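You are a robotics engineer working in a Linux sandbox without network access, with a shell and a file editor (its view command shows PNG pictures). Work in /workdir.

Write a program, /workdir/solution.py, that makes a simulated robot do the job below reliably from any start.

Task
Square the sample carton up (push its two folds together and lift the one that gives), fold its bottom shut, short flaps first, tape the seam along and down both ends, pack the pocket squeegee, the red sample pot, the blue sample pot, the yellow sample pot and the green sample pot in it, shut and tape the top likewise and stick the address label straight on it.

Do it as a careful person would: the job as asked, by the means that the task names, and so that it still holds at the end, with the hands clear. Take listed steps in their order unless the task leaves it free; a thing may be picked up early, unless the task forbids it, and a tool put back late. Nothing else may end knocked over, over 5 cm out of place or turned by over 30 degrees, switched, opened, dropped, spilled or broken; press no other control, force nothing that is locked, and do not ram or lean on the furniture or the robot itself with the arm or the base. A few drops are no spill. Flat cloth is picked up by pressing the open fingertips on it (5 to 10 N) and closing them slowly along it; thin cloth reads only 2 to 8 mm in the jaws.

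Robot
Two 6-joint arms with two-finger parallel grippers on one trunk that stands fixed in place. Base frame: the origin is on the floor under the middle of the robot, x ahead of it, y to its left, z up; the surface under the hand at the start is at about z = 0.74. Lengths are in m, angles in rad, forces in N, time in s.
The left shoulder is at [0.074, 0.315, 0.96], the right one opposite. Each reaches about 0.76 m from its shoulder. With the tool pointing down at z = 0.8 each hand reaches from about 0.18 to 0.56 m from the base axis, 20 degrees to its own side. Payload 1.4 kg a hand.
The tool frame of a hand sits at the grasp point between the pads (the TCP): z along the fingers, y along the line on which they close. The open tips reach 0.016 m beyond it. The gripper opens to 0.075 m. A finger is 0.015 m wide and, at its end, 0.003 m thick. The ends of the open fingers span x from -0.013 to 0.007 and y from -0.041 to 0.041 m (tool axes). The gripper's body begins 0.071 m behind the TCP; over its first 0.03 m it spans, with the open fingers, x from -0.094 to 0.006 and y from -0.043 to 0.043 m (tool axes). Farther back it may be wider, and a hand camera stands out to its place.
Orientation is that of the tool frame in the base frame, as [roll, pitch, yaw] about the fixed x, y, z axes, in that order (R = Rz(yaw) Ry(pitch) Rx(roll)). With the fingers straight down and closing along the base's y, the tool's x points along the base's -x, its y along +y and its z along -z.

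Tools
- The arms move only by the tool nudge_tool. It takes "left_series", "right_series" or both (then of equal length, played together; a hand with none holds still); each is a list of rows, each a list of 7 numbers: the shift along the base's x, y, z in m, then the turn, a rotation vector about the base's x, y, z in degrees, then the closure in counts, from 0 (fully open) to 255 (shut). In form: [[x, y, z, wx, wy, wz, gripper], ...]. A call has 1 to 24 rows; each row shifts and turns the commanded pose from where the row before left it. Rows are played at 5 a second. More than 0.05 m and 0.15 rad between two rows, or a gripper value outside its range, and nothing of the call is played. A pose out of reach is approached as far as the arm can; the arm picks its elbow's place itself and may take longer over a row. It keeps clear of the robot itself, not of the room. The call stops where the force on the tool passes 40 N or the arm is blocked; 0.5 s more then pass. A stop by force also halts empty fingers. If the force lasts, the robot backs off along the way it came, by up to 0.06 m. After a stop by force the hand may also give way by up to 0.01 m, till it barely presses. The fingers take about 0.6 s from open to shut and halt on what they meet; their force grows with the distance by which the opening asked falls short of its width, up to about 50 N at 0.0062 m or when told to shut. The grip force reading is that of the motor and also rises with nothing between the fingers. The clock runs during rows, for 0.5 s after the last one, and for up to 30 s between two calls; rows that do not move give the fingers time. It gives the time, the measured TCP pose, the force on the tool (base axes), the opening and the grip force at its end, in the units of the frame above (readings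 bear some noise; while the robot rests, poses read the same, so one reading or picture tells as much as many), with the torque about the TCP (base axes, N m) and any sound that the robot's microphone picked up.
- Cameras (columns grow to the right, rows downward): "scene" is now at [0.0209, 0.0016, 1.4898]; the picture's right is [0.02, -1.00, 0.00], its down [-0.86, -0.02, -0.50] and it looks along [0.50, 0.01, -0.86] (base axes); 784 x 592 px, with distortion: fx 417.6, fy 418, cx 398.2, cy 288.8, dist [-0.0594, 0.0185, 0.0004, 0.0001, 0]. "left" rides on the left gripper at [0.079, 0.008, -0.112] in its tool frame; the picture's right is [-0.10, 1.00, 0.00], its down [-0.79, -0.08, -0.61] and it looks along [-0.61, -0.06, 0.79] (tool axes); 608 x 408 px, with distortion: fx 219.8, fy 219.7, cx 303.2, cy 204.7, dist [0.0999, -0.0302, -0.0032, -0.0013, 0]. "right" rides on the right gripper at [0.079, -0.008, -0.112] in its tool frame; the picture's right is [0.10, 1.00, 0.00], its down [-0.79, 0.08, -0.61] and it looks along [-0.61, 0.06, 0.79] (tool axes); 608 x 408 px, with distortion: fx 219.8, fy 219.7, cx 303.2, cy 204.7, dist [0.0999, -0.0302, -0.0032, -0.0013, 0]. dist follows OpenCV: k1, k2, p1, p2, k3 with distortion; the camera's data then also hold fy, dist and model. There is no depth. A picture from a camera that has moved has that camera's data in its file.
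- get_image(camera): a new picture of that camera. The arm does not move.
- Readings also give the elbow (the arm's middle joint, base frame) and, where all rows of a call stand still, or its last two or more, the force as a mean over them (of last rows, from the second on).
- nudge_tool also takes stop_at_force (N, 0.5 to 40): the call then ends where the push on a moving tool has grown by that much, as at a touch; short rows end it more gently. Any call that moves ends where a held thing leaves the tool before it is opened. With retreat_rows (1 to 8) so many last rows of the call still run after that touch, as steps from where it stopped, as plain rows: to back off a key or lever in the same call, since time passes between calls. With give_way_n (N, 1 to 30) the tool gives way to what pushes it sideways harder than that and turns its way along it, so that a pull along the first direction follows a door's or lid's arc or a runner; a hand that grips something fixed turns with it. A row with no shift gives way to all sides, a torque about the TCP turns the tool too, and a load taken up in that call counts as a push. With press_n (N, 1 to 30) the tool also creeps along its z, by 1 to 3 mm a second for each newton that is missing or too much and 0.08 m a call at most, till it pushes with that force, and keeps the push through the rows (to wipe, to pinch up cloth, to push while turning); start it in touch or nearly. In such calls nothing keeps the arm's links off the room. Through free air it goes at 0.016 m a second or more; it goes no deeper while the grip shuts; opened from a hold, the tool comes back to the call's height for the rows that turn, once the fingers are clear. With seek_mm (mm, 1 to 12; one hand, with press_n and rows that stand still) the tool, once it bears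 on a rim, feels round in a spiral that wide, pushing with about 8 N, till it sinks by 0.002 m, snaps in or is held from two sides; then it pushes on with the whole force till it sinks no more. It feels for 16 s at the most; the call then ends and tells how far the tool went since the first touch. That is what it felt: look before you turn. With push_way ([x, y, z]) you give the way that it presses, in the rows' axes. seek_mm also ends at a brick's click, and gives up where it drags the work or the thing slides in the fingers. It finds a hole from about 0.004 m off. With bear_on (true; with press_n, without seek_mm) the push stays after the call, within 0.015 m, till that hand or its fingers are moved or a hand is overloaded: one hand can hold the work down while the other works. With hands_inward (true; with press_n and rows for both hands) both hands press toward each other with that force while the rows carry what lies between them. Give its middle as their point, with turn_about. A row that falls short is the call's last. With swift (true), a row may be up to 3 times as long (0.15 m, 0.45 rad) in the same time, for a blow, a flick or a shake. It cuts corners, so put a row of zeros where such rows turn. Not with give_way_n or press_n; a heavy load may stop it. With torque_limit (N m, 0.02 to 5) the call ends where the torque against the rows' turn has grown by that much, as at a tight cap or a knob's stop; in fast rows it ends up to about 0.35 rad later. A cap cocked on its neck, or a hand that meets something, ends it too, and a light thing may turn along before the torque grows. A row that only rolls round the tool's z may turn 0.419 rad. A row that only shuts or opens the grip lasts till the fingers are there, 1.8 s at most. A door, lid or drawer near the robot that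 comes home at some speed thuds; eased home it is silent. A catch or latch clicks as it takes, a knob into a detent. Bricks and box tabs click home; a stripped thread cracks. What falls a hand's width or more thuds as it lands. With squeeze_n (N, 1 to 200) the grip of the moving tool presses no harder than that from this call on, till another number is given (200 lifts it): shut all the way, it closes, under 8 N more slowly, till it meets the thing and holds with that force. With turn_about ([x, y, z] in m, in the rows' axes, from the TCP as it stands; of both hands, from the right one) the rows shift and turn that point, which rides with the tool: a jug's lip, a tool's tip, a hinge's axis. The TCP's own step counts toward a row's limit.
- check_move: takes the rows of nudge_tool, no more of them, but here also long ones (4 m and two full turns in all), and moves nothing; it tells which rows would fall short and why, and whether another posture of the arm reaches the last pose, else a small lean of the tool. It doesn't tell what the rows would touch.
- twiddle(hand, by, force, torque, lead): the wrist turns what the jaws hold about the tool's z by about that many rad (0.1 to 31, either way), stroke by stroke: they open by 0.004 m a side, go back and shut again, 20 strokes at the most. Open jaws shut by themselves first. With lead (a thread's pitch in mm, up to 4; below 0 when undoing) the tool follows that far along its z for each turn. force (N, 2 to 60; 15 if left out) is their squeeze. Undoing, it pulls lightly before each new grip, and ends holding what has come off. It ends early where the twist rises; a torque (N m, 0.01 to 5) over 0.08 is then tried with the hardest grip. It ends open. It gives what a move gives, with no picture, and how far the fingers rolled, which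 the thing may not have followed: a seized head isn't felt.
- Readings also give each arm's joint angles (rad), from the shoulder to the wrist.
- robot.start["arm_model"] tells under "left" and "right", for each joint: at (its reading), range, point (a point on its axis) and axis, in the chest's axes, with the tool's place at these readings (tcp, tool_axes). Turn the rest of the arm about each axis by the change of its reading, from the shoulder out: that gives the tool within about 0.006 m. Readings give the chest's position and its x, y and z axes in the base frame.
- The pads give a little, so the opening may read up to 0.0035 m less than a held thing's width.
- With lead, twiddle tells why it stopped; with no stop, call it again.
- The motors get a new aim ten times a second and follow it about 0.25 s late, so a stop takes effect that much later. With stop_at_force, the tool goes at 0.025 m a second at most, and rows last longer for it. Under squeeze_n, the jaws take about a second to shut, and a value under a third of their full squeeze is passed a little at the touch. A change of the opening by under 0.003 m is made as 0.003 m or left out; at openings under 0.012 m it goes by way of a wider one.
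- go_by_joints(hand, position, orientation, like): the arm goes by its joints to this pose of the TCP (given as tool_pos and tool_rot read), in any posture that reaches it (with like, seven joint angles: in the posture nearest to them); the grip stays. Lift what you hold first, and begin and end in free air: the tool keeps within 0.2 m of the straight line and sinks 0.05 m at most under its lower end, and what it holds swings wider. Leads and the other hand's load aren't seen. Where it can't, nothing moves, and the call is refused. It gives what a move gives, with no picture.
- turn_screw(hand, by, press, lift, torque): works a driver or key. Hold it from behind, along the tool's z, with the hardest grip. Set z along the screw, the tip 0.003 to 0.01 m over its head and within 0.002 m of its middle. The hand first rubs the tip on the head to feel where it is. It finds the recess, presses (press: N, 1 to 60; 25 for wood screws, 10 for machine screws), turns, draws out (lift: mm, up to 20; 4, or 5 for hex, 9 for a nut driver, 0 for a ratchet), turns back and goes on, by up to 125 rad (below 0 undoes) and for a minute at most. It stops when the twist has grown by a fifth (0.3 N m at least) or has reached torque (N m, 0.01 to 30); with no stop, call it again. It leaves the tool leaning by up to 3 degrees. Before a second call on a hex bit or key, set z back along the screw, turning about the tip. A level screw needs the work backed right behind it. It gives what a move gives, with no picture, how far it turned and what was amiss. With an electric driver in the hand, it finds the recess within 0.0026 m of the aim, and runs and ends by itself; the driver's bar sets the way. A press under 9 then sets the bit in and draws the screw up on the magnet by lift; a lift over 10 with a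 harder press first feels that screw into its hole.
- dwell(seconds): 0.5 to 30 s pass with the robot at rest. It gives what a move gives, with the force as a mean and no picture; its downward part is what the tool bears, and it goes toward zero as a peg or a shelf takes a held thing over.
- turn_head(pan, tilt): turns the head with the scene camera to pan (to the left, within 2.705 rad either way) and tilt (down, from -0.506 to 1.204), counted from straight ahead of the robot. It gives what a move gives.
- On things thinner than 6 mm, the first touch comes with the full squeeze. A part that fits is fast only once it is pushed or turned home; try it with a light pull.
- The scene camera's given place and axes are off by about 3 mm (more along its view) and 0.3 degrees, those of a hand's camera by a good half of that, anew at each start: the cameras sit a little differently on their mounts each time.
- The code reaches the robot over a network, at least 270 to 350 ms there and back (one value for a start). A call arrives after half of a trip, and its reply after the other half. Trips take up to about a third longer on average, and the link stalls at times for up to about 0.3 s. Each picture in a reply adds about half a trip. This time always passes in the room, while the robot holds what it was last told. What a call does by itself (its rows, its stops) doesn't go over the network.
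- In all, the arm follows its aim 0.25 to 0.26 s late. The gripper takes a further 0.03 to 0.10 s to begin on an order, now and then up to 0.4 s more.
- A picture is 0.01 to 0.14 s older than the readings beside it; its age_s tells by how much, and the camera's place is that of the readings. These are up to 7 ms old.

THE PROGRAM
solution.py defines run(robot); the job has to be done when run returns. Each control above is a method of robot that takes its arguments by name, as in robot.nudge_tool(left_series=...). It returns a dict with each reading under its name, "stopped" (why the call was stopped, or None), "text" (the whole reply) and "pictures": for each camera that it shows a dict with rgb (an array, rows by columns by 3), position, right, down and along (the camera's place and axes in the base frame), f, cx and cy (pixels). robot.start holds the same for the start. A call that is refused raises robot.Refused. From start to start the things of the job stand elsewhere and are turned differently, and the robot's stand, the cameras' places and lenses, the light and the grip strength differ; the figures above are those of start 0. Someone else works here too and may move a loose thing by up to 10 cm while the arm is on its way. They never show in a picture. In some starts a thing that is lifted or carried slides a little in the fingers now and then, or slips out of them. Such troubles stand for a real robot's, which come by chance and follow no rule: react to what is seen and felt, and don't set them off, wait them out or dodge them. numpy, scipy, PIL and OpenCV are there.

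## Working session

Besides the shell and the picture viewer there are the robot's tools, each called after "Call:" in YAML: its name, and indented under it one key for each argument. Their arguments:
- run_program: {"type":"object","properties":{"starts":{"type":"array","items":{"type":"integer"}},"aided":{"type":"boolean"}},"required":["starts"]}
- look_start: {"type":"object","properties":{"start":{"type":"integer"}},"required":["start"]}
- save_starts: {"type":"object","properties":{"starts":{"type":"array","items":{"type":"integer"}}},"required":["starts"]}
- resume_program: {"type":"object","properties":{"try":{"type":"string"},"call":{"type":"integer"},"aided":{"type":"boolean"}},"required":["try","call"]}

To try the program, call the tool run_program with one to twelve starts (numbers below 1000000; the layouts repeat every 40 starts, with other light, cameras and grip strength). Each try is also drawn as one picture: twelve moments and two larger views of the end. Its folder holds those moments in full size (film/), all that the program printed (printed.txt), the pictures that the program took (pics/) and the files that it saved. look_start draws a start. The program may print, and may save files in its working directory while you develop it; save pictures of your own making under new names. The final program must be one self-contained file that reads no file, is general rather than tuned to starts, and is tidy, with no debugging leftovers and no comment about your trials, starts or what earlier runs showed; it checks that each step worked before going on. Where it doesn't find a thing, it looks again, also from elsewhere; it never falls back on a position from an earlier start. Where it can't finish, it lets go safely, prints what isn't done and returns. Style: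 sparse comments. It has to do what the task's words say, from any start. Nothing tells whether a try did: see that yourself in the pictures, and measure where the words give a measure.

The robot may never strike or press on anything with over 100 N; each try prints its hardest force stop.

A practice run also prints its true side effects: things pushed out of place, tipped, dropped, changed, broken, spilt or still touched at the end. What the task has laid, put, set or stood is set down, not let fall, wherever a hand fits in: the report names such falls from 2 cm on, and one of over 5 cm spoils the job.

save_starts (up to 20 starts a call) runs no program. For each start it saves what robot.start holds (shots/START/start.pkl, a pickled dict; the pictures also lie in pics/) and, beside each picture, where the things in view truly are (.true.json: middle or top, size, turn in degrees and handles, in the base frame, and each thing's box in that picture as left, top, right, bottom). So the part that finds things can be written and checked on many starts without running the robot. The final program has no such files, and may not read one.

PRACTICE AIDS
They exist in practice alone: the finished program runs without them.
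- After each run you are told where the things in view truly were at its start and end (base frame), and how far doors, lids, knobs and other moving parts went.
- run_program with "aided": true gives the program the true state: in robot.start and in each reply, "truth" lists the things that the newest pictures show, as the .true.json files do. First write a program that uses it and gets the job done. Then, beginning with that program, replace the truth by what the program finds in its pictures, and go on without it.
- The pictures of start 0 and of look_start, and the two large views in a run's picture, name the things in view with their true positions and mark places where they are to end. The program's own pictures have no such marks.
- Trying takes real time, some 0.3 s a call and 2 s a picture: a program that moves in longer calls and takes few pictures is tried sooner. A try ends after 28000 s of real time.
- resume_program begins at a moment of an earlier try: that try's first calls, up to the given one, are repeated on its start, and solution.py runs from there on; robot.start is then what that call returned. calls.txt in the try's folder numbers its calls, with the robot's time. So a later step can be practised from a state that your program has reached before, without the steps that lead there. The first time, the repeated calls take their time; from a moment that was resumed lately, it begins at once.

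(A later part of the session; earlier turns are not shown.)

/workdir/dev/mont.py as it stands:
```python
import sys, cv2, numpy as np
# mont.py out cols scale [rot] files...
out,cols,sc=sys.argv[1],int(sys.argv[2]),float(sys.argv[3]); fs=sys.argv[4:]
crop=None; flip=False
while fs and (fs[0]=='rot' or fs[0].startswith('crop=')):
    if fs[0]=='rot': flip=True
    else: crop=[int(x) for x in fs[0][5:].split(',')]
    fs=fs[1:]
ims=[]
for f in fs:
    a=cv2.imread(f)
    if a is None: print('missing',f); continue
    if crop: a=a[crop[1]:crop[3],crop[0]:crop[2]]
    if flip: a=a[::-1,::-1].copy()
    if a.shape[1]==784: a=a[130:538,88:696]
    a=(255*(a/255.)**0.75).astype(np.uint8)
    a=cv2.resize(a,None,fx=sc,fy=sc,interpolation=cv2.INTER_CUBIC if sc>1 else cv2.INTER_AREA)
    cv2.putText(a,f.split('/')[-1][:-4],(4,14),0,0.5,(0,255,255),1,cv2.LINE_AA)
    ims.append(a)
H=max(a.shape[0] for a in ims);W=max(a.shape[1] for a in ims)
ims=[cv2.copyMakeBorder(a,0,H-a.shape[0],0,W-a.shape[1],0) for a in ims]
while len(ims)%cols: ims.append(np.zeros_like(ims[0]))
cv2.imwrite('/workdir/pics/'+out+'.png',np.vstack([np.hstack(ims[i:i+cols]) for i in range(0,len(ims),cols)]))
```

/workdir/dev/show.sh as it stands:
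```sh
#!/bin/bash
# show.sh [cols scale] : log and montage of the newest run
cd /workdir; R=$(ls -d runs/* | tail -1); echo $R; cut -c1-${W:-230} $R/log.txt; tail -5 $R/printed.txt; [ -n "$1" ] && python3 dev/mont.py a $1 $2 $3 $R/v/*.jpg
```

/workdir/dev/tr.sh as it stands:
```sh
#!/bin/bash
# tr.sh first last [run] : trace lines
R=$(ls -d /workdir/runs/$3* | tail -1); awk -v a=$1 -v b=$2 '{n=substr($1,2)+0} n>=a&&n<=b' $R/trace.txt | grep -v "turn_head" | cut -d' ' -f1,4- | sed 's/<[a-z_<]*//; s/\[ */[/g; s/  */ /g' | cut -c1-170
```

```bash
cd /workdir/dev; ./tr.sh 505 550 062; W=200 ./show.sh | tail -40; cat dbg.py
```

```text
#505 lower_in t=1100 | l [377 -73 828] lag [2 -2 5] 1d F [0 -1 2] w53 
#506 lower_in t=1102 | l [380 -73 800] lag [5 -2 2] 1d F [1 -1 0] w53 
#507 put_in t=1107 | l [397 -20 791] lag [0 2 -3] 1d F [2 -1 0] w53 
#508 release t=1109 | l [397 -20 791] lag [0 2 -3] 1d F [1 -1 0] w62 
#509 put_in t=1113 | l [389 -25 985] lag [0 -1 1] 1d F [-2 3 -2] w62 
#511 park t=1118 
#513 pack t=1121 
#514 hover t=1123 
#515 hover t=1126 | l [366 285 873] lag [-1 0 3] 0d F [-2 0 1] w68 
#517 descend t=1128 | l [361 286 810] lag [1 -1 4] 1d F [0 0 0] w68 
#518 descend t=1129 | l [360 287 805] lag [0 0 -1] 0d F [-1 0 1] w68 
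#519 descend t=1130 | l [360 286 783] lag [-1 -1 -2] 0d F [0 0 0] w68 
#520 descend t=1131 | l [360 288 783] lag [-1 1 -2] 0d F [0 0 0] w68 
#521 descend t=1132 | l [359 287 783] lag [-1 0 -2] 0d F [-3 1 0] w68 
#522 pick t=1136 | l [359 288 784] lag [-1 1 -1] 0d F [0 1 0] w52 
#523 rise t=1137 | l [358 287 860] lag [-2 0 -5] 0d F [0 0 -3] w52 
#524 lower_in t=1141 | l [354 -64 987] lag [2 3 -1] 1d F [-8 8 -5] w52 
#526 lower_in t=1143 | l [352 -69 987] lag [0 -1 -1] 0d F [-2 3 -3] w52 
#527 lower_in t=1146 | l [351 -69 897] lag [-1 -1 -3] 1d F [1 -2 0] w52 
#528 lower_in t=1147 | l [352 -70 899] lag [0 -1 -1] 0d F [4 -4 0] w52 
#529 lower_in t=1148 | l [348 -70 871] lag [1 -2 5] 1d F [-2 1 1] w52 
#530 lower_in t=1149 | l [346 -68 861] lag [-1 0 -4] 1d F [-4 4 -2] w52 
#531 lower_in t=1151 | l [347 -77 854] lag [4 -9 6] 2d F [2 -1 4] w52 
#532 lower_in t=1152 | l [347 -73 854] lag [3 -5 6] 2d F [4 -4 4] w52 
#533 lower_in t=1153 | l [354 -84 843] lag [10 -16 20] 6d F [0 0 6] w52 
#534 lower_in t=1156 | l [352 -63 978] lag [1 4 -10] 1d F [-6 4 -5] w52 
#535 park t=1161 
#537 lower_in t=1168 | l [352 -72 985] lag [1 -1 -3] 0d F [-7 5 -4] w52 
#539 lower_in t=1169 | l [351 -71 986] lag [0 0 -2] 0d F [-1 -1 -2] w52 
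#540 lower_in t=1170 | l [350 -70 988] lag [-1 1 0] 0d F [7 -7 2] w52 
#541 lower_in t=1173 | l [349 -68 898] lag [-3 3 -2] 0d F [5 -3 1] w52 
#542 lower_in t=1174 | l [350 -67 898] lag [-2 4 -3] 0d F [-1 0 -1] w52 
#543 lower_in t=1176 | l [347 -72 869] lag [1 2 4] 0d F [1 -1 0] w52 
#544 lower_in t=1177 | l [347 -74 866] lag [0 0 1] 0d F [0 0 -1] w52 
#545 lower_in t=1178 | l [345 -76 855] lag [1 -2 7] 1d F [-2 1 2] w52 
#546 lower_in t=1179 | l [347 -79 854] lag [3 -4 6] 1d F [-2 3 2] w52 
#547 lower_in t=1181 | l [356 -91 845] lag [13 -17 22] 6d F [0 0 6] w52 
#548 lower_in t=1184 | l [350 -71 986] lag [-1 0 -2] 0d F [-8 7 -6] w52 
#549 park t=1189 
== 9 pack the red pot call 485 t=1068 real 87
  arranged [364 -19 -78.1] need 30 stand 28
  grip red [-10.   0.   6.] room 18
  #493 hover red [382 201 0.0] err [-5 1 -0.0] [1.0]
  way room [7, 7, 7, 10, 13, 14, 14, 14, 15, 26, 42]
  way room [4, 5, 6, 9, 12, 15, 15, 16, 28, 25, 16]
  #512 see_carton [366 -23 -77.0 88.7 0 0 0 0] 0.70  | T 
  put_in True {'s': '[-60 -1 758.0 0.0 2]', 'r': '[5 44 766.0 5.0 0]'}
== 10 pack the blue pot call 513 t=1121 real 135
  arranged [366 -23 -77.0] need 28 stand 29
  grip blue [-10.   0.   6.] room 16
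  #521 hover blue [364 286 0.0] err [-6 1 -0.0] [0.99]
  way room [4, 4, 5, 9, 12, 15, 15, 15, 16, 16, 16]
  #534 lower_in failed
  #536 see_carton [365 -28 -75.8 88.7 0 0 0 0] 0.65  | T 
  way room [4, 4, 5, 9, 12, 15, 15, 15, 16, 24, 15]
  #548 lower_in failed
  #550 see_carton [363 -34 -75.1 88.7 0 0 0 0] 0.64  | T 
  way room [4, 4, 5, 9, 12, 14, 14, 14, 15, 22, 16]
  #562 lower_in failed
  #564 see_carton [363 -32 -74.9 88.7 0 0 0 0] 0.65  | T 
  way room [4, 4, 5, 9, 12, 14, 14, 14, 15, 23, 15]
  #575 lower_in failed
  #577 see_carton [362 -36 -74.2 88.7 0 0 0 0] 0.63  | T 
Traceback (most recent call last):
  File "solution.py", line 2396, in run
    step()
    ~~~~^^
  File "solution.py", line 2206, in <lambda>
    + [(f'pack the {name}' + ' pot' * (name in POTS), lambda name=name: self.pack(name)) for name in SLOTS]
                                                                        ~~~~~~~~~^^^^^^
  File "solution.py", line 2119, in pack
    elif self.put_in(name):
         ~~~~~~~~~~~^^^^^^
  File "solution.py", line 2280, in _g
    r = f(*a, **k)
  File "solution.py", line 2101, in put_in
    raise Trouble(f'the {name} does not go into the carton')
<run_path>.Trouble: the blue does not go into the carton



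import pickle, time, os, sys, traceback
np.set_printoptions(precision=4, suppress=True, linewidth=200)
LOG = open('log.txt', 'w')
RESUME, STOP, T0 = None, 99, time.time()


def log(*a):
    print(*a, file=LOG, flush=True)


class Counted:
    def __init__(self, robot, n=0):
        self._r, self.n, self.start, self.Refused = robot, n, robot.start, robot.Refused
        self.truth = {t['name']: t for t in robot.start.get('truth') or []}
        self.fresh = []

    def __getattr__(self, name):
        f = getattr(self._r, name)

        def g(**kw):
            r = f(**kw)
            self.n += 1
            if r.get('truth'):
                self.fresh = [t['name'] for t in r['truth']]
                self.truth.update({t['name']: t for t in r['truth']})
            if name != 'get_image':
                extra = [l[:150] for l in r['text'].split('\n') if not l.startswith(('time_s', 'left_', 'right_', 'chest', 'head pan', 'left joints', 'right joints', 'stops so far', 'heard: rip'))]
                if any(extra):
                    log(f'  #{self.n} {name}', extra)
                TRACE.write(f'#{self.n} {name} {sys._getframe(2).f_code.co_name} {callers()} {state(JOB.body, r)} {"RIP" * ("rip" in r["text"].split())}\n'); TRACE.flush()
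            return r
        return g


TRACE = open('trace.txt', 'w')


def callers():
    f, out = sys._getframe(2), []
    while f:
        if isinstance(f.f_locals.get('self'), Bench) and not f.f_code.co_name.startswith(('_', '<')): out.append(f.f_code.co_name)
        f = f.f_back
    return '<'.join(out[:3])


def state(b, r):
    b.last, s = r if 'left_tool_pos' in r else b.last, ''
    for h in SIDE:
        (p, R), (p0, R0) = b.pose(h), b.aim(h)
        if np.linalg.norm(p0 - PARK[h][0]) > .01:
            s += f' | {h[0]} {(p * 1000).round().astype(int)} lag {((p - p0) * 1000).round().astype(int)} {np.degrees(np.linalg.norm(logm(R @ R0.T))):.0f}d F {np.array(b.last[h + "_force"]).round().astype(int)} w{b.width(h) * 1000:.0f}'
    return f't={b.last["time_s"]:.0f}' + s


def _wrap(owner, name, after):
    f = owner[name] if isinstance(owner, dict) else getattr(owner, name)

    def _g(*a, **k):
        r = f(*a, **k)
        after(r, *a, **k)
        return r
    owner.__setitem__(name, _g) if isinstance(owner, dict) else setattr(owner, name, _g)


def _saved(v, b, camera='scene'):
    v.n = n = b.robot.n; b.robot.view = v
    v.truth = {k: b.robot.truth[k] for k in b.robot.fresh}
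    os.makedirs('v', exist_ok=True)
    v.things = {k: (getattr(s, 'roll', None), x) for k, (s, x) in JOB.things.items()}
    pickle.dump(v.__dict__, open(f'v/{n:04d}_{camera}.pkl', 'wb'))


def truth_of(view):
    T = view.truth
    ang = ' '.join(''.join(w[0] for w in k[14:].split()).replace('f', 'F', 1 if 'front' in k else 0).rstrip('f') + f"={T[k]['now']:.0f}" for k in sorted(T) if 'now' in T[k] and abs(T[k]['now']) > 1.5)
    P = {k[14:].split()[0]: vec(*T[k]['centre']) for k in T if k.endswith('wall')}
    if 'sample carton' in T: P['front'] = vec(*T['sample carton']['centre'])
    for a, b, turn in (('left', 'right', 0), ('front', 'back', None)):
        if a in P and b in P:
            return f'{((P[a] + P[b]) * 500).round().astype(int)} {heading(P[b] - P[a]):.1f} {ang}'
    return ang


def fx(x):
    return '[' + ' '.join(f'{v:.0f}' for v in np.multiply(x[:2], 1000)) + ' ' + ' '.join(f'{v:.1f}' if i < 2 else f'{v:.0f}' for i, v in enumerate(x[2:])) + ']'


SHARES = []
_wrap(Body, 'look', _saved)
_wrap(Bench, 'look', lambda v, job, *a: callers().split('<')[0] not in ('locate', 'views', 'calibrate', 'take_stock', 'in_place') and log(f'  #{v.n} look', truth_of(v)))
_wrap(globals(), 'fit', lambda r, *a, **k: SHARES.append(round(r[1], 2)))


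def _located(r, job, pan=None, **free):
    view = job.body.robot.view
    if callers().startswith('in_place') and r[1] > SEEN and abs((r[0] - job.carton)[:2]).max() < .003: return
    log(f'  #{view.n} {callers().split("<")[0]} {fx(r[0])} {r[1]:.2f} {"" if r[1] > SEEN else "NOT FOUND"} | T {truth_of(view)}'); SHARES.clear()


TRUE_NAME = {'gun': 'red tape gun', 'feeder': 'address label', 'squeegee': 'pocket squeegee', 'tray': 'goods tray', **{c: c + ' sample pot' for c in POTS}}


def off(job, name):
    t, x = job.body.robot.truth.get(TRUE_NAME[name]), job.things[name][1]
    return f'{name} {fx(x)}' + (f' err {fx((*(x[:2] - t["centre"][:2]), ((x[2] - t["yaw"] + 180) % 360 - 180) * (name not in POTS)))}' if t else '')


def _moved(r, b, left=None, right=None, **kw):
    for h, w in (('left', left), ('right', right)):
        if w is None: continue
        w = w if isinstance(w, list) else [w]
        ms = [b.cal[h].joints(*p[:2]) for p in w]
        k = int(np.argmin([m for _, m in ms])); q, m = ms[k]
        if m < 0.055:
            log(f'  !! #{b.robot.n} {callers()} {h} margin {m:.2f} at {k}/{len(w)} j{int(np.argmin(np.minimum(q - Q_MIN, Q_MAX - q))) + 1}')


def _arranged(r, job, need, usual):
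    log(f'  arranged {fx(job.carton[:3])} need {need(job.carton) * 1000:.0f} stand {job.standing_room(job.roll, job.carton) * 1000:.0f}')


def _packed(r, job, name):
    o, C = standing_at(job.carton); T = job.body.robot.truth
    log(f'  put_in {r}', {k[0]: fx((*(C.T @ (vec(*T[TRUE_NAME[k]]['centre']) - o))[:2], T[TRUE_NAME[k]]['centre'][2] * 1000, T[TRUE_NAME[k]]['tilt'], (T[TRUE_NAME[k]]['yaw'] - job.carton[2]) * (k not in POTS))) for k in job.packed if TRUE_NAME[k] in T})


def _released(way, job, x, pose):
    room = job.room.judge('left', ['carton'], 0.061, job.room.held['left'], WELL.blocks(x[:3]))
    log(f'  way room {[round(room(p) * 1000) for p in way]}')


_wrap(Bench, 'locate', _located)
_wrap(globals(), 'taped_share', lambda r, *a: log('  taped', r))
_wrap(Bench, 'search', lambda r, job, h, *names: log('  search', '; '.join(off(job, n) for n in names)))
_wrap(Bench, 'arrange', _arranged)
_wrap(Folder, 'hover', lambda r, job, h, name, *a: log(f'  #{job.body.robot.n} hover', off(job, name), SHARES[-1:]))
_wrap(Job, 'plan_grip', lambda r, job, name, *a: log(f'  grip {name} {r[0].round()} room {r[1] * 1000:.0f}'))
_wrap(Job, 'way_out', _released)
_wrap(Job, 'lower_in', lambda r, job, n: r or log(f'  #{job.body.robot.n} lower_in failed'))
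_wrap(globals(), 'still_there', lambda r, *a: r < .88 and log(f'  #{JOB.body.robot.n} still_there {r:.2f}'))
_wrap(Job, 'put_in', _packed)
_wrap(Body, 'move', _moved)
_wrap(Room, 'route', lambda r, room, h, goal: r[1] < -0.004 and log(f'  !! route {h} {callers()} {r[1] * 1000:.0f}'))


def keep(job, i):
    b = job.body
    d = {k: v for k, v in b.__dict__.items() if k not in ('robot', 'cal', 'last')}
    more = {k: v for k, v in job.__dict__.items() if k not in ('body', 'room', 'things', 'view', 'seen')}
    more['backdrops'] = {p: {**v.__dict__, 'slopes': {}} for p, v in job.backdrops.items()}
    things = {k: (getattr(s, 'roll', None), x) for k, (s, x) in job.things.items()}
    room = {k: v for k, v in job.room.__dict__.items() if k not in ('body', 'things', 'known')}
    pickle.dump((d, {h: c.x for h, c in b.cal.items()}, b.robot.n, b.robot.truth, more, things, room), open(f'state_{i}.pkl', 'wb'))


def run(robot):
    global JOB
    JOB = job = Job(Counted(robot))
    b, first = job.body, 0
    if RESUME:
        first = RESUME[1]
        d, cal, b.robot.n, b.robot.truth, more, things, room = pickle.load(open(f'/workdir/runs/{RESUME[0]}/state_{first}.pkl', 'rb'))
        b.__dict__.update(d); job.__dict__.update(more); job.room.__dict__.update(room)
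        b.cal = {h: Calibration(h, x) for h, x in cal.items()}
        for p in PANS:
            v = View.__new__(View); v.__dict__.update(more['backdrops'][p] if 'backdrops' in more else pickle.load(open('/workdir/runs/048_start16/v/0036_scene.pkl', 'rb')))
            if 'backdrops' not in more: v.backdrop = None; backdrop(v, v.things['carton'][1])
            job.backdrops[p] = v
        job.things.update({k: (SHAPES[k] if r is None else Carton(r), x) for k, (r, x) in things.items()})
        job.packed = list(job.packed); job.see_carton()
    for i, (text, step) in list(enumerate(job.steps()))[first:STOP]:
        keep(job, i)
        log(f'== {i} {text} call {b.robot.n} t={b.last["time_s"]:.0f} real {time.time() - T0:.0f}')
        try:
            step()
            if i == 0: log('  edge', round(job.room.edge, 3), 'poster', [p[0].round(3) for p in job.room.fixed[2:]])
        except Exception:
            log(traceback.format_exc()[-900:])
            return
    keep(job, i + 1)
    log(f'== end call {b.robot.n} t={b.last["time_s"]:.0f} real {time.time() - T0:.0f}')
```

```bash
cd /workdir/dev; cat arms.py; cat room.py
```

```text
class Trouble(Exception):
    """A step that could not be done."""


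def pressing(pose, force=(0, 0, 0), point=None):
    """A pose together with the force that the hand is to exert there at a point."""
    p, R = pose[:2]
    force = np.asarray(force, float)
    return p, R, np.r_[force, cross((p if point is None else point) - p, force)]


def blend(a, b, t):
    return a[0] + t * (b[0] - a[0]), expm(t * logm(b[1] @ a[1].T)) @ a[1], a[2] + t * (b[2] - a[2])


def shifted(pose, d):
    return (pose[0] + d, *pose[1:])


class Calibration:
    """How an arm truly stands: joint zeros, shift and turn of its foot, shift and turn of its camera."""
    SIGMA = np.r_[np.radians([0.6, 0.6, 1.0, 4.0, 3.0, 1.0]), [0.012] * 3, np.radians([0.4, 0.7, 0.3]),
                  [0.0017] * 3, np.radians([0.2] * 3)]

    def __init__(self, hand, x=None):
        self.hand = hand
        self.x = np.zeros(18) if x is None else x
        self.foot = vec(0.06, 0.3 * SIDE[hand], 0.92)
        self.tilt = expm(self.x[9:12])

    def true(self, p, R):
        p, R = chain(self.hand, ik(self.hand, p, R)[0] + self.x[:6])[:2]
        return self.foot + self.tilt @ (p - self.foot) + self.x[6:9], self.tilt @ R

    def joints(self, p, R):
        q, margin = ik(self.hand, self.foot + self.tilt.T @ (p - self.x[6:9] - self.foot), self.tilt.T @ R)
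        q = q - self.x[:6]
        return q, min(np.min(q - Q_MIN), np.min(Q_MAX - q), q[2] - 0.32, margin)

    def read(self, p, R):
        return chain(self.hand, self.joints(p, R)[0])[:2]

    def camera(self, reading, place, axes):
        p, R = self.true(*reading)
        to_true = R @ reading[1].T
        return p + to_true @ (place - reading[0]) + R @ self.x[12:15], R @ expm(self.x[15:18]) @ R.T @ to_true @ axes


class Body:
    """The two arms and the cameras, in true coordinates. Forces are made by bending the soft joints."""
    STIFFNESS = vec(80, 80, 70, 10, 11, 10)

    def __init__(self, robot):
        self.robot = robot
        self.last = robot.start
        self.cal = {h: Calibration(h) for h in SIDE}
        self.grip = {h: 0.0 for h in SIDE}
        self.load = {h: (0.0, np.zeros(3)) for h in SIDE}
        self.head, self.heard = np.zeros(6), ''
        self.sent, self.goal, self.trim = {}, {}, {}
        for h in SIDE:
            self.rebase(h)

    def rebase(self, h):
        self.sent[h], self.goal[h], self.trim[h] = self.reading(h), pressing(self.pose(h)), np.zeros(6)

    def anchor(self, h):
        """Makes the robot's commanded pose known again; for a hand in free air."""
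        p, R = self.reading(h)
        self.call('go_by_joints', hand=h, position=list(p), orientation=list(Rotation.from_matrix(R).as_euler('xyz')),
                  like=self.last[h + '_joint angles'])
        self.rebase(h)
        self.sent[h] = p, R

    def call(self, name, **args):
        reply = getattr(self.robot, name)(**args)
        if 'left_tool_pos' in reply:
            self.last = reply
        self.heard += ' '.join(line for line in reply['text'].split('\n') if 'heard' in line)
        return reply

    def reading(self, h):
        return np.array(self.last[h + '_tool_pos']), Rotation.from_euler('xyz', self.last[h + '_tool_rot']).as_matrix()

    def pose(self, h):
        return self.cal[h].true(*self.reading(h))

    def aim(self, h):
        return self.goal[h][:2]

    def width(self, h):
        return self.last[h + '_gripper_width']

    def opening(self, h):
        return max(self.width(h) * (self.grip[h] == 255), 0.075 * (1 - self.grip[h] / 255))

    def margin(self, h, pose):
        """How far, in rad, the joints stay from their limits, also when they are bent for a push."""
        q, margin = self.cal[h].joints(*pose[:2])
        if len(pose) > 2 and pose[2].any():
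            q = q + self.bend(h, q, pose[2])
            margin = min(margin, np.min(q - Q_MIN) + 0.04, np.min(Q_MAX - q) + 0.04)
        return margin

    def look(self, camera='scene'):
        view = View(self.call('get_image', camera=camera)['pictures'][camera])
        view.name = camera
        view.given = view.p, view.R
        view.hands = {h: (*self.pose(h), self.width(h)) for h in SIDE}
        if camera == 'scene':
            view.p, view.R = view.p + view.R @ self.head[:3], view.R @ expm(self.head[3:])
        else:
            view.reading = self.reading(camera)
            view.p, view.R = self.cal[camera].camera(view.reading, *view.given)
        return view

    def bend(self, h, q, push):
        p, R, points, axes = chain(h, q)
        weight, centre = self.load[h]
        force, moment = push[:3] + weight * Z, push[3:] + cross(R @ centre, weight * Z)
        return (axes * (np.cross(p - points, force) + moment)).sum(1) / self.STIFFNESS

    def command(self, h, pose):
        """The pose to ask for, so that the arm gets to this one under its load and its push."""
        q = self.cal[h].joints(*pose[:2])[0]
        q = q + self.bend(h, q, pose[2]) + self.trim[h]
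        return chain(h, np.clip(q, Q_MIN + vec(0.06, 0.06, 0.27, 0.06, 0.06, 0.06), Q_MAX - 0.06))[:2]

    def move(self, left=None, right=None, step=0.04, turn=0.12, rest=0, **options):
        """Takes each hand through its poses; lists of equal length are played in step."""
        ways = {h: w if isinstance(w, list) else [w] for h, w in (('left', left), ('right', right)) if w is not None}
        legs = max(len(w) for w in ways.values())
        ways = {h: [self.goal[h]] + [s if len(s) > 2 else pressing(s) for s in w + [w[-1]] * (legs - len(w))]
                for h, w in ways.items()}
        stations = {h: [] for h in ways}
        for i in range(legs):
            n = 1
            for h, w in ways.items():
                (p0, R0), (p1, R1) = (stations[h] or [self.sent[h]])[-1], self.command(h, w[i + 1])
                n = max(n, int(np.ceil(max(np.linalg.norm(p1 - p0) / step, np.linalg.norm(logm(R1 @ R0.T)) / turn) - 0.01)))
            for h, w in ways.items():
                stations[h] += [self.command(h, blend(w[i], w[i + 1], (k + 1) / n)) for k in range(n)]
        for h, w in ways.items():
            stations[h] += [stations[h][-1]] * rest
            self.goal[h] = w[-1]
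        return self.play(stations, **options)

    def through(self, stations, **options):
        return self.move(**{h: [s[h] for s in stations] for h in stations[0]}, **options)

    def wait(self, seconds):
        count = int(np.ceil(seconds / 30))
        for _ in range(count):
            self.call('dwell', seconds=max(0.5, seconds / count))

    def play(self, stations, **options):
        total = len(next(iter(stations.values())))
        size = int(np.ceil(total / np.ceil(total / 24)))
        for first in range(0, total, size):
            series = {}
            for h, way in stations.items():
                rows, (p, R) = [], self.sent[h]
                for p1, R1 in way[first:first + size]:
                    d, w = p1 - p, logm(R1 @ R.T)
                    cut = min(1.0, 0.049 / (np.linalg.norm(d) + 1e-9), 0.148 / (np.linalg.norm(w) + 1e-9))
                    rows.append([round(float(v), 6) for v in (*(d * cut), *np.degrees(w * cut), self.grip[h])])
                    p, R = p + d * cut, expm(w * cut) @ R
                series[h + '_series'] = rows
                self.sent[h] = p, R
            reply = self.call('nudge_tool', **series, **options)
            if reply['stopped'] or 'hand out of reach' in reply['text']:
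                for h in stations:
                    self.rebase(h)
                return False
        return True

    def settle(self, *hands, tries=2, within=0.0015):
        """Trims the command until the readings meet the goal; for hands that touch nothing."""
        for _ in range(tries):
            off = {}
            for h in hands:
                (p, R), (p1, R1) = self.aim(h), self.pose(h)
                if np.linalg.norm(p - p1) > within or np.linalg.norm(logm(R @ R1.T)) > 10 * within:
                    error = self.cal[h].joints(p, R)[0] - self.cal[h].joints(p1, R1)[0]
                    self.trim[h] = self.trim[h] + np.clip(error, -0.5 / self.STIFFNESS - 0.01, 0.5 / self.STIFFNESS + 0.01)
                    off[h] = self.goal[h]
            if not off:
                return
            self.move(**off)

    def correct(self, h, limit, yielding):
        """Bends the joints further by what they lag; a yielding hand may lag along its push."""
        (p, R, push), now = self.goal[h], self.pose(h)
        if yielding and np.linalg.norm(push[:3]) > 0.1:
            n = unit(push[:3])
            lever = np.cross(push[:3], push[3:]) / (push[:3] @ push[:3])
            p = p + n * (n @ (now[0] + now[1] @ R.T @ lever - p - lever))
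        q = self.cal[h].joints(p, R)[0]
        trim = self.trim[h] + 0.8 * (q - self.cal[h].joints(*now)[0])
        self.trim[h] = trim * min(1.0, limit / (np.linalg.norm(self.extra(h, trim)) + 1e-9))

    def extra(self, h, trim=None):
        """The force at the TCP that a trim of the joints amounts to."""
        p, _, points, axes = chain(h, self.cal[h].joints(*self.aim(h))[0])
        weight = 1 / np.sqrt(self.STIFFNESS)
        torque = self.STIFFNESS * (self.trim[h] if trim is None else trim)
        return np.linalg.lstsq(np.cross(axes, p - points) * weight[:, None], torque * weight, rcond=None)[0]

    def follow(self, poses, limit=15, yielding=(), **options):
        """Goes through poses (by hand) one at a time and makes up for the lag after each."""
        for pose in poses:
            if not self.move(**pose, **options):
                return False
            for h in pose:
                self.correct(h, limit, h in yielding)
        return True

    def relax(self, *hands):
        for h in hands:
            self.trim[h] = np.zeros(6)

    def let_up(self, *hands):
        """Takes the push off the hands where they stand."""
        self.relax(*hands)
        self.move(**{h: self.pose(h) for h in hands}, step=0.012)

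    def jaws(self, rows=4, left=None, right=None, **options):
        """Sets the openings, in m."""
        hands = {h: w for h, w in (('left', left), ('right', right)) if w is not None}
        for h, w in hands.items():
            self.grip[h] = float(np.clip(round(255 * (1 - w / 0.075)), 0, 255))
        return self.play({h: [self.sent[h]] * rows for h in hands}, **options)


def beads(a, b, radius, count):
    return np.c_[np.linspace(a, b, count), np.full(count, radius)]


def finger_beads():
    z = np.linspace(0.0145, -0.068, 9)
    thick = np.interp(z, (-0.05, -0.012, 0.016), (0.022, 0.006, 0.003))
    back = np.interp(z, (-0.068, -0.038, -0.009, 0.016), (-0.075, -0.056, -0.033, -0.013))
    return np.concatenate([beads((0.007 - t / 2, t / 2, z), (x + t / 2, t / 2, z), t / 2, 4) for z, t, x in zip(z, thick, back)])


FINGER = finger_beads()
PALM = np.concatenate([beads((-0.009, y, -0.086), (-0.079, y, -0.086), 0.016, 4) for y in (-0.028, 0, 0.028)] + [
    beads((-0.044, 0, -0.115), (-0.044, 0, -0.166), 0.032, 3), beads((-0.01, 0, -0.135), (0.07, 0, -0.122), 0.007, 6), [(0.083, 0, -0.117, 0.019)]])
FOREARM = np.c_[np.linspace((0, 0, 0.01), (0.225, 0, 0.06), 8), (0.066, 0.07, 0.07, 0.068, 0.062, 0.054, 0.046, 0.04)]
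NOTHING = np.zeros((0, 4))
TIP = vec(-0.003, 0, 0.016)


def carried(balls, p, R):
    return np.c_[p + balls[:, :3] @ R.T, balls[:, 3]]


def arm_beads(h, pose, width=0.0, load=NOTHING):
    """Balls (x, y, z, radius) that cover the load and the fingers, and those that cover the rest of the arm."""
    finger = FINGER + vec(0, width / 2, 0, 0)
    q = ik(h, *pose[:2])[0]
    _, _, P, axes = chain(h, q)
    wrist = P[4] + np.outer((0, 0.5, 0, 0), P[3] - P[4]) + np.outer((0, 0, 0.037, 0.075), SIDE[h] * axes[4])
    links = np.r_[np.c_[np.r_[wrist, P[1] + np.outer((0.55, 0.75), P[2] - P[1])], np.full(6, 0.04)],
                  carried(FOREARM, P[2], _rz(-SIDE[h] * q[0]) @ _ry(q[1] + q[2] - PI / 2))]
    return carried(np.r_[load, finger, finger * vec(1, -1, 1, 1)], *pose[:2]), np.r_[carried(PALM, *pose[:2]), links]


class Blocks:
    """Boxes (middle, axes, half sizes, rounding about their z) to keep clear of."""

    def __init__(self, blocks):
        self.middle, self.R, self.half, self.rounding = map(np.array, zip(*blocks))

    def clearance(self, balls):
        d, r = abs((balls[:, :3] - self.middle[:, None]) @ self.R) - self.half[:, None], self.rounding[:, None]

        def outside(a, b):
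            return np.hypot(np.maximum(a, 0), np.maximum(b, 0)) + np.minimum(np.maximum(a, b), 0)
        return (outside(outside(d[..., 0] + r, d[..., 1] + r) - r, d[..., 2]) - balls[:, 3]).min()


def between(a, b):
    return (cdist(a[:, :3], b[:, :3]) - a[:, None, 3] - b[None, :, 3]).min()


def standing_at(x):
    return vec(x[0], x[1], TABLE), rot(Z, x[2])


class Room:
    """What stands where, and how the arms get about in between."""

    def __init__(self, body):
        self.body, self.things, self.known, self.edge = body, {}, {}, 0.0
        self.held = {h: NOTHING for h in SIDE}
        self.fixed = [(vec(0.02, 0, 0.872), np.eye(3), vec(0.155, 0.43, 0.03), 0.0), (vec(0, 0, 1.2), np.eye(3), vec(0.05, 0.05, 0.32), 0.05)]

    def add_poster(self, ends):
        u = unit(vec(*ends[1] - ends[0], 0))
        R = frame(rot(u, 15) @ Z, u)
        self.fixed.append((vec(*ends.mean(0), TABLE) + R @ vec(0, -0.02, 0.14), R, vec(max(np.linalg.norm(ends[1] - ends[0]) / 2, 0.21), 0.02, 0.145), 0.0))

    def solids(self, skip=()):
        for name, (shape, x) in self.things.items():
            if self.known.get(name, (None,))[0] is not x:
                self.known[name] = x, shape.blocks(x)
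        return [block for name in self.things if name not in skip for block in self.known[name][1]]

    def blocks(self, skip=()):
        return self.fixed + self.solids(skip)

    def judge(self, h, skip=(), width=0.0, load=NOTHING, more=(), apart=False):
        """A function that tells how much room, in m, a pose leaves; 0.1 rad to a joint's limit counts as 0.01 m."""
        blocks = Blocks(self.blocks(skip) + list(more))
        other = OTHER[h]
        beside = np.concatenate(arm_beads(other, self.body.pose(other), self.body.width(other), self.held[other]))

        def room(pose):
            tips, arm = arm_beads(h, pose, width, load)
            balls = np.r_[tips, arm]
            return min(0.1 * self.body.margin(h, pose), blocks.clearance(balls), (arm[:, 2] - arm[:, 3]).min() - TABLE,
                       between(balls, beside) if apart else 1.0)
        return room

    def spare(self, stations, widths=(0.0, 0.0), loads=(NOTHING, NOTHING)):
        """The least room that the left and the right hand have, beside the carton, at these stations."""
        blocks, least = Blocks(self.blocks(['carton'])), 1.0
        for station in stations:
            arms = []
            for h, pose in station.items():
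                tips, arm = arm_beads(h, pose, widths[h == 'right'], loads[h == 'right'])
                arms.append(np.r_[tips, arm])
                least = min(least, 0.1 * self.body.margin(h, pose), blocks.clearance(arms[-1]), (arm[:, 2] - arm[:, 3]).min() - TABLE)
            if len(arms) == 2:
                least = min(least, between(*arms) + 0.004)
        return least

    def route(self, h, goal):
        """Poses through free air to the goal, straight in the joints or by a detour."""
        cal, width = self.body.cal[h], max(self.body.width(h), self.body.opening(h))
        room = self.judge(h, width=width, load=self.held[h], apart=True, more=[(vec(0.6, 0, TABLE - 0.1), np.eye(3), vec(1, 1, 0.1), 0.0)])
        ends = self.body.aim(h), goal
        q0, q1 = (np.clip(cal.joints(*pose[:2])[0], Q_MIN + 0.07, Q_MAX - 0.07) for pose in ends)
        tight = [room(pose) for pose in ends]
        rng, detours = np.random.default_rng(0), []
        for _ in range(150):
            shares = np.sort(rng.uniform(0, 1, rng.integers(1, 3))).round(rng.integers(0, 2))
            raised = vec(0, -0.25, -0.1, 0.1, 0, 0) + vec(0.25, 0.2, 0.25, 0.35, 0.25, 0.2) * rng.normal(size=(len(shares), 6))
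            detours.append([q0, *np.clip(q0 + shares[:, None] * (q1 - q0) + raised * rng.uniform(0.3, 1.5), Q_MIN + vec(0.25, 0.25, 0.6, 0.25, 0.25, 0.25), Q_MAX - 0.25), q1])
        best = -1.0, None
        for way in [[q0, q1]] + sorted(detours, key=lambda w: np.linalg.norm(np.diff(w, axis=0), axis=1).sum()):
            stations = np.concatenate([np.linspace(a, b, int(abs(b - a).max() / 0.085) + 2)[1:] for a, b in zip(way, way[1:])])
            worst = 1.0
            for q in rng.permutation(stations):
                need = min(0.015, *(t + 0.02 * np.linalg.norm(q - e) for t, e in zip(tight, (q0, q1))))
                worst = min(worst, room(cal.true(*chain(h, q)[:2])) - need)
                if worst < best[0]:
                    break
            if worst > best[0]:
                best = worst, stations
            if worst > -0.003:
                break
        return [cal.true(*chain(h, q)[:2]) for q in best[1][:-1]] + [goal], best[0]

    def travel(self, **goals):
        """Takes the hands through free air, together if their ways stay apart."""
        self.body.relax(*goals)
        ways = {h: self.route(h, goal) for h, goal in goals.items()}
        if len(ways) == 2:
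            n = max(len(way) for way, _ in ways.values())
            even = {h: way + way[-1:] * (n - len(way)) for h, (way, _) in ways.items()}
            gaps = [between(*(np.concatenate(arm_beads(h, even[h][k], self.body.width(h), self.held[h])) for h in SIDE)) for k in range(n)]
            if min(gaps) > min(0.03, gaps[0] - 0.003, gaps[-1] - 0.003) and min(spare for _, spare in ways.values()) > -0.01:
                return self.arrive(even)
            for h in sorted(ways, key=lambda h: -ways[h][1]):
                self.travel(**{h: goals[h]})
        else:
            self.arrive({h: way for h, (way, _) in ways.items()})

    def arrive(self, ways):
        for attempt in range(3):
            if self.body.move(**ways, step=0.049, turn=0.148):
                return
            for h in ways:
                self.body.anchor(h)
            ways = {h: self.route(h, way[-1])[0] for h, way in ways.items()}
        raise Trouble('an arm is blocked')


def climb(worth, start, scale, rounds=150, enough=np.inf):
    """The numbers near start that are worth the most."""
    rng, best = np.random.default_rng(0), vec(*start)
    most = worth(best)
    for size in np.geomspace(1.0, 0.06, rounds):
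        if most > enough:
            break
        trial = best + size * vec(*scale) * rng.normal(size=len(best)) * (rng.random(len(best)) < 0.75)
        value = worth(trial)
        if value > most:
            best, most = trial, value
    return best


def eased(room, pose, pivot, shift=0.0, enough=0.012):
    """The pose, turned about a point of the tool and shifted sideways as little as gives it enough room."""
    point = pose[0] + pose[1] @ pivot

    def bent(d):
        R = expm(0.15 * d[:3]) @ pose[1]
        return point + shift * vec(d[3], d[4], 0) - R @ pivot, R
    return bent(climb(lambda d: min(room(bent(d)), enough) - 0.0006 * np.linalg.norm(d), np.zeros(5), np.ones(5), 130, enough - 1e-4))


def way_up(room, pose, height, pivot=TIP, step=0.028):
    """Poses that lead up from this one, bent as far as the reach and the things around ask."""
    way, count = [pose[:2]], int(np.ceil(height / step))
    for k in range(count):
        way.append(eased(room, shifted(way[-1], height / count * Z), pivot, 0.005, min(0.014, room(pose) + 0.003 * (k + 1))))
    return way
```

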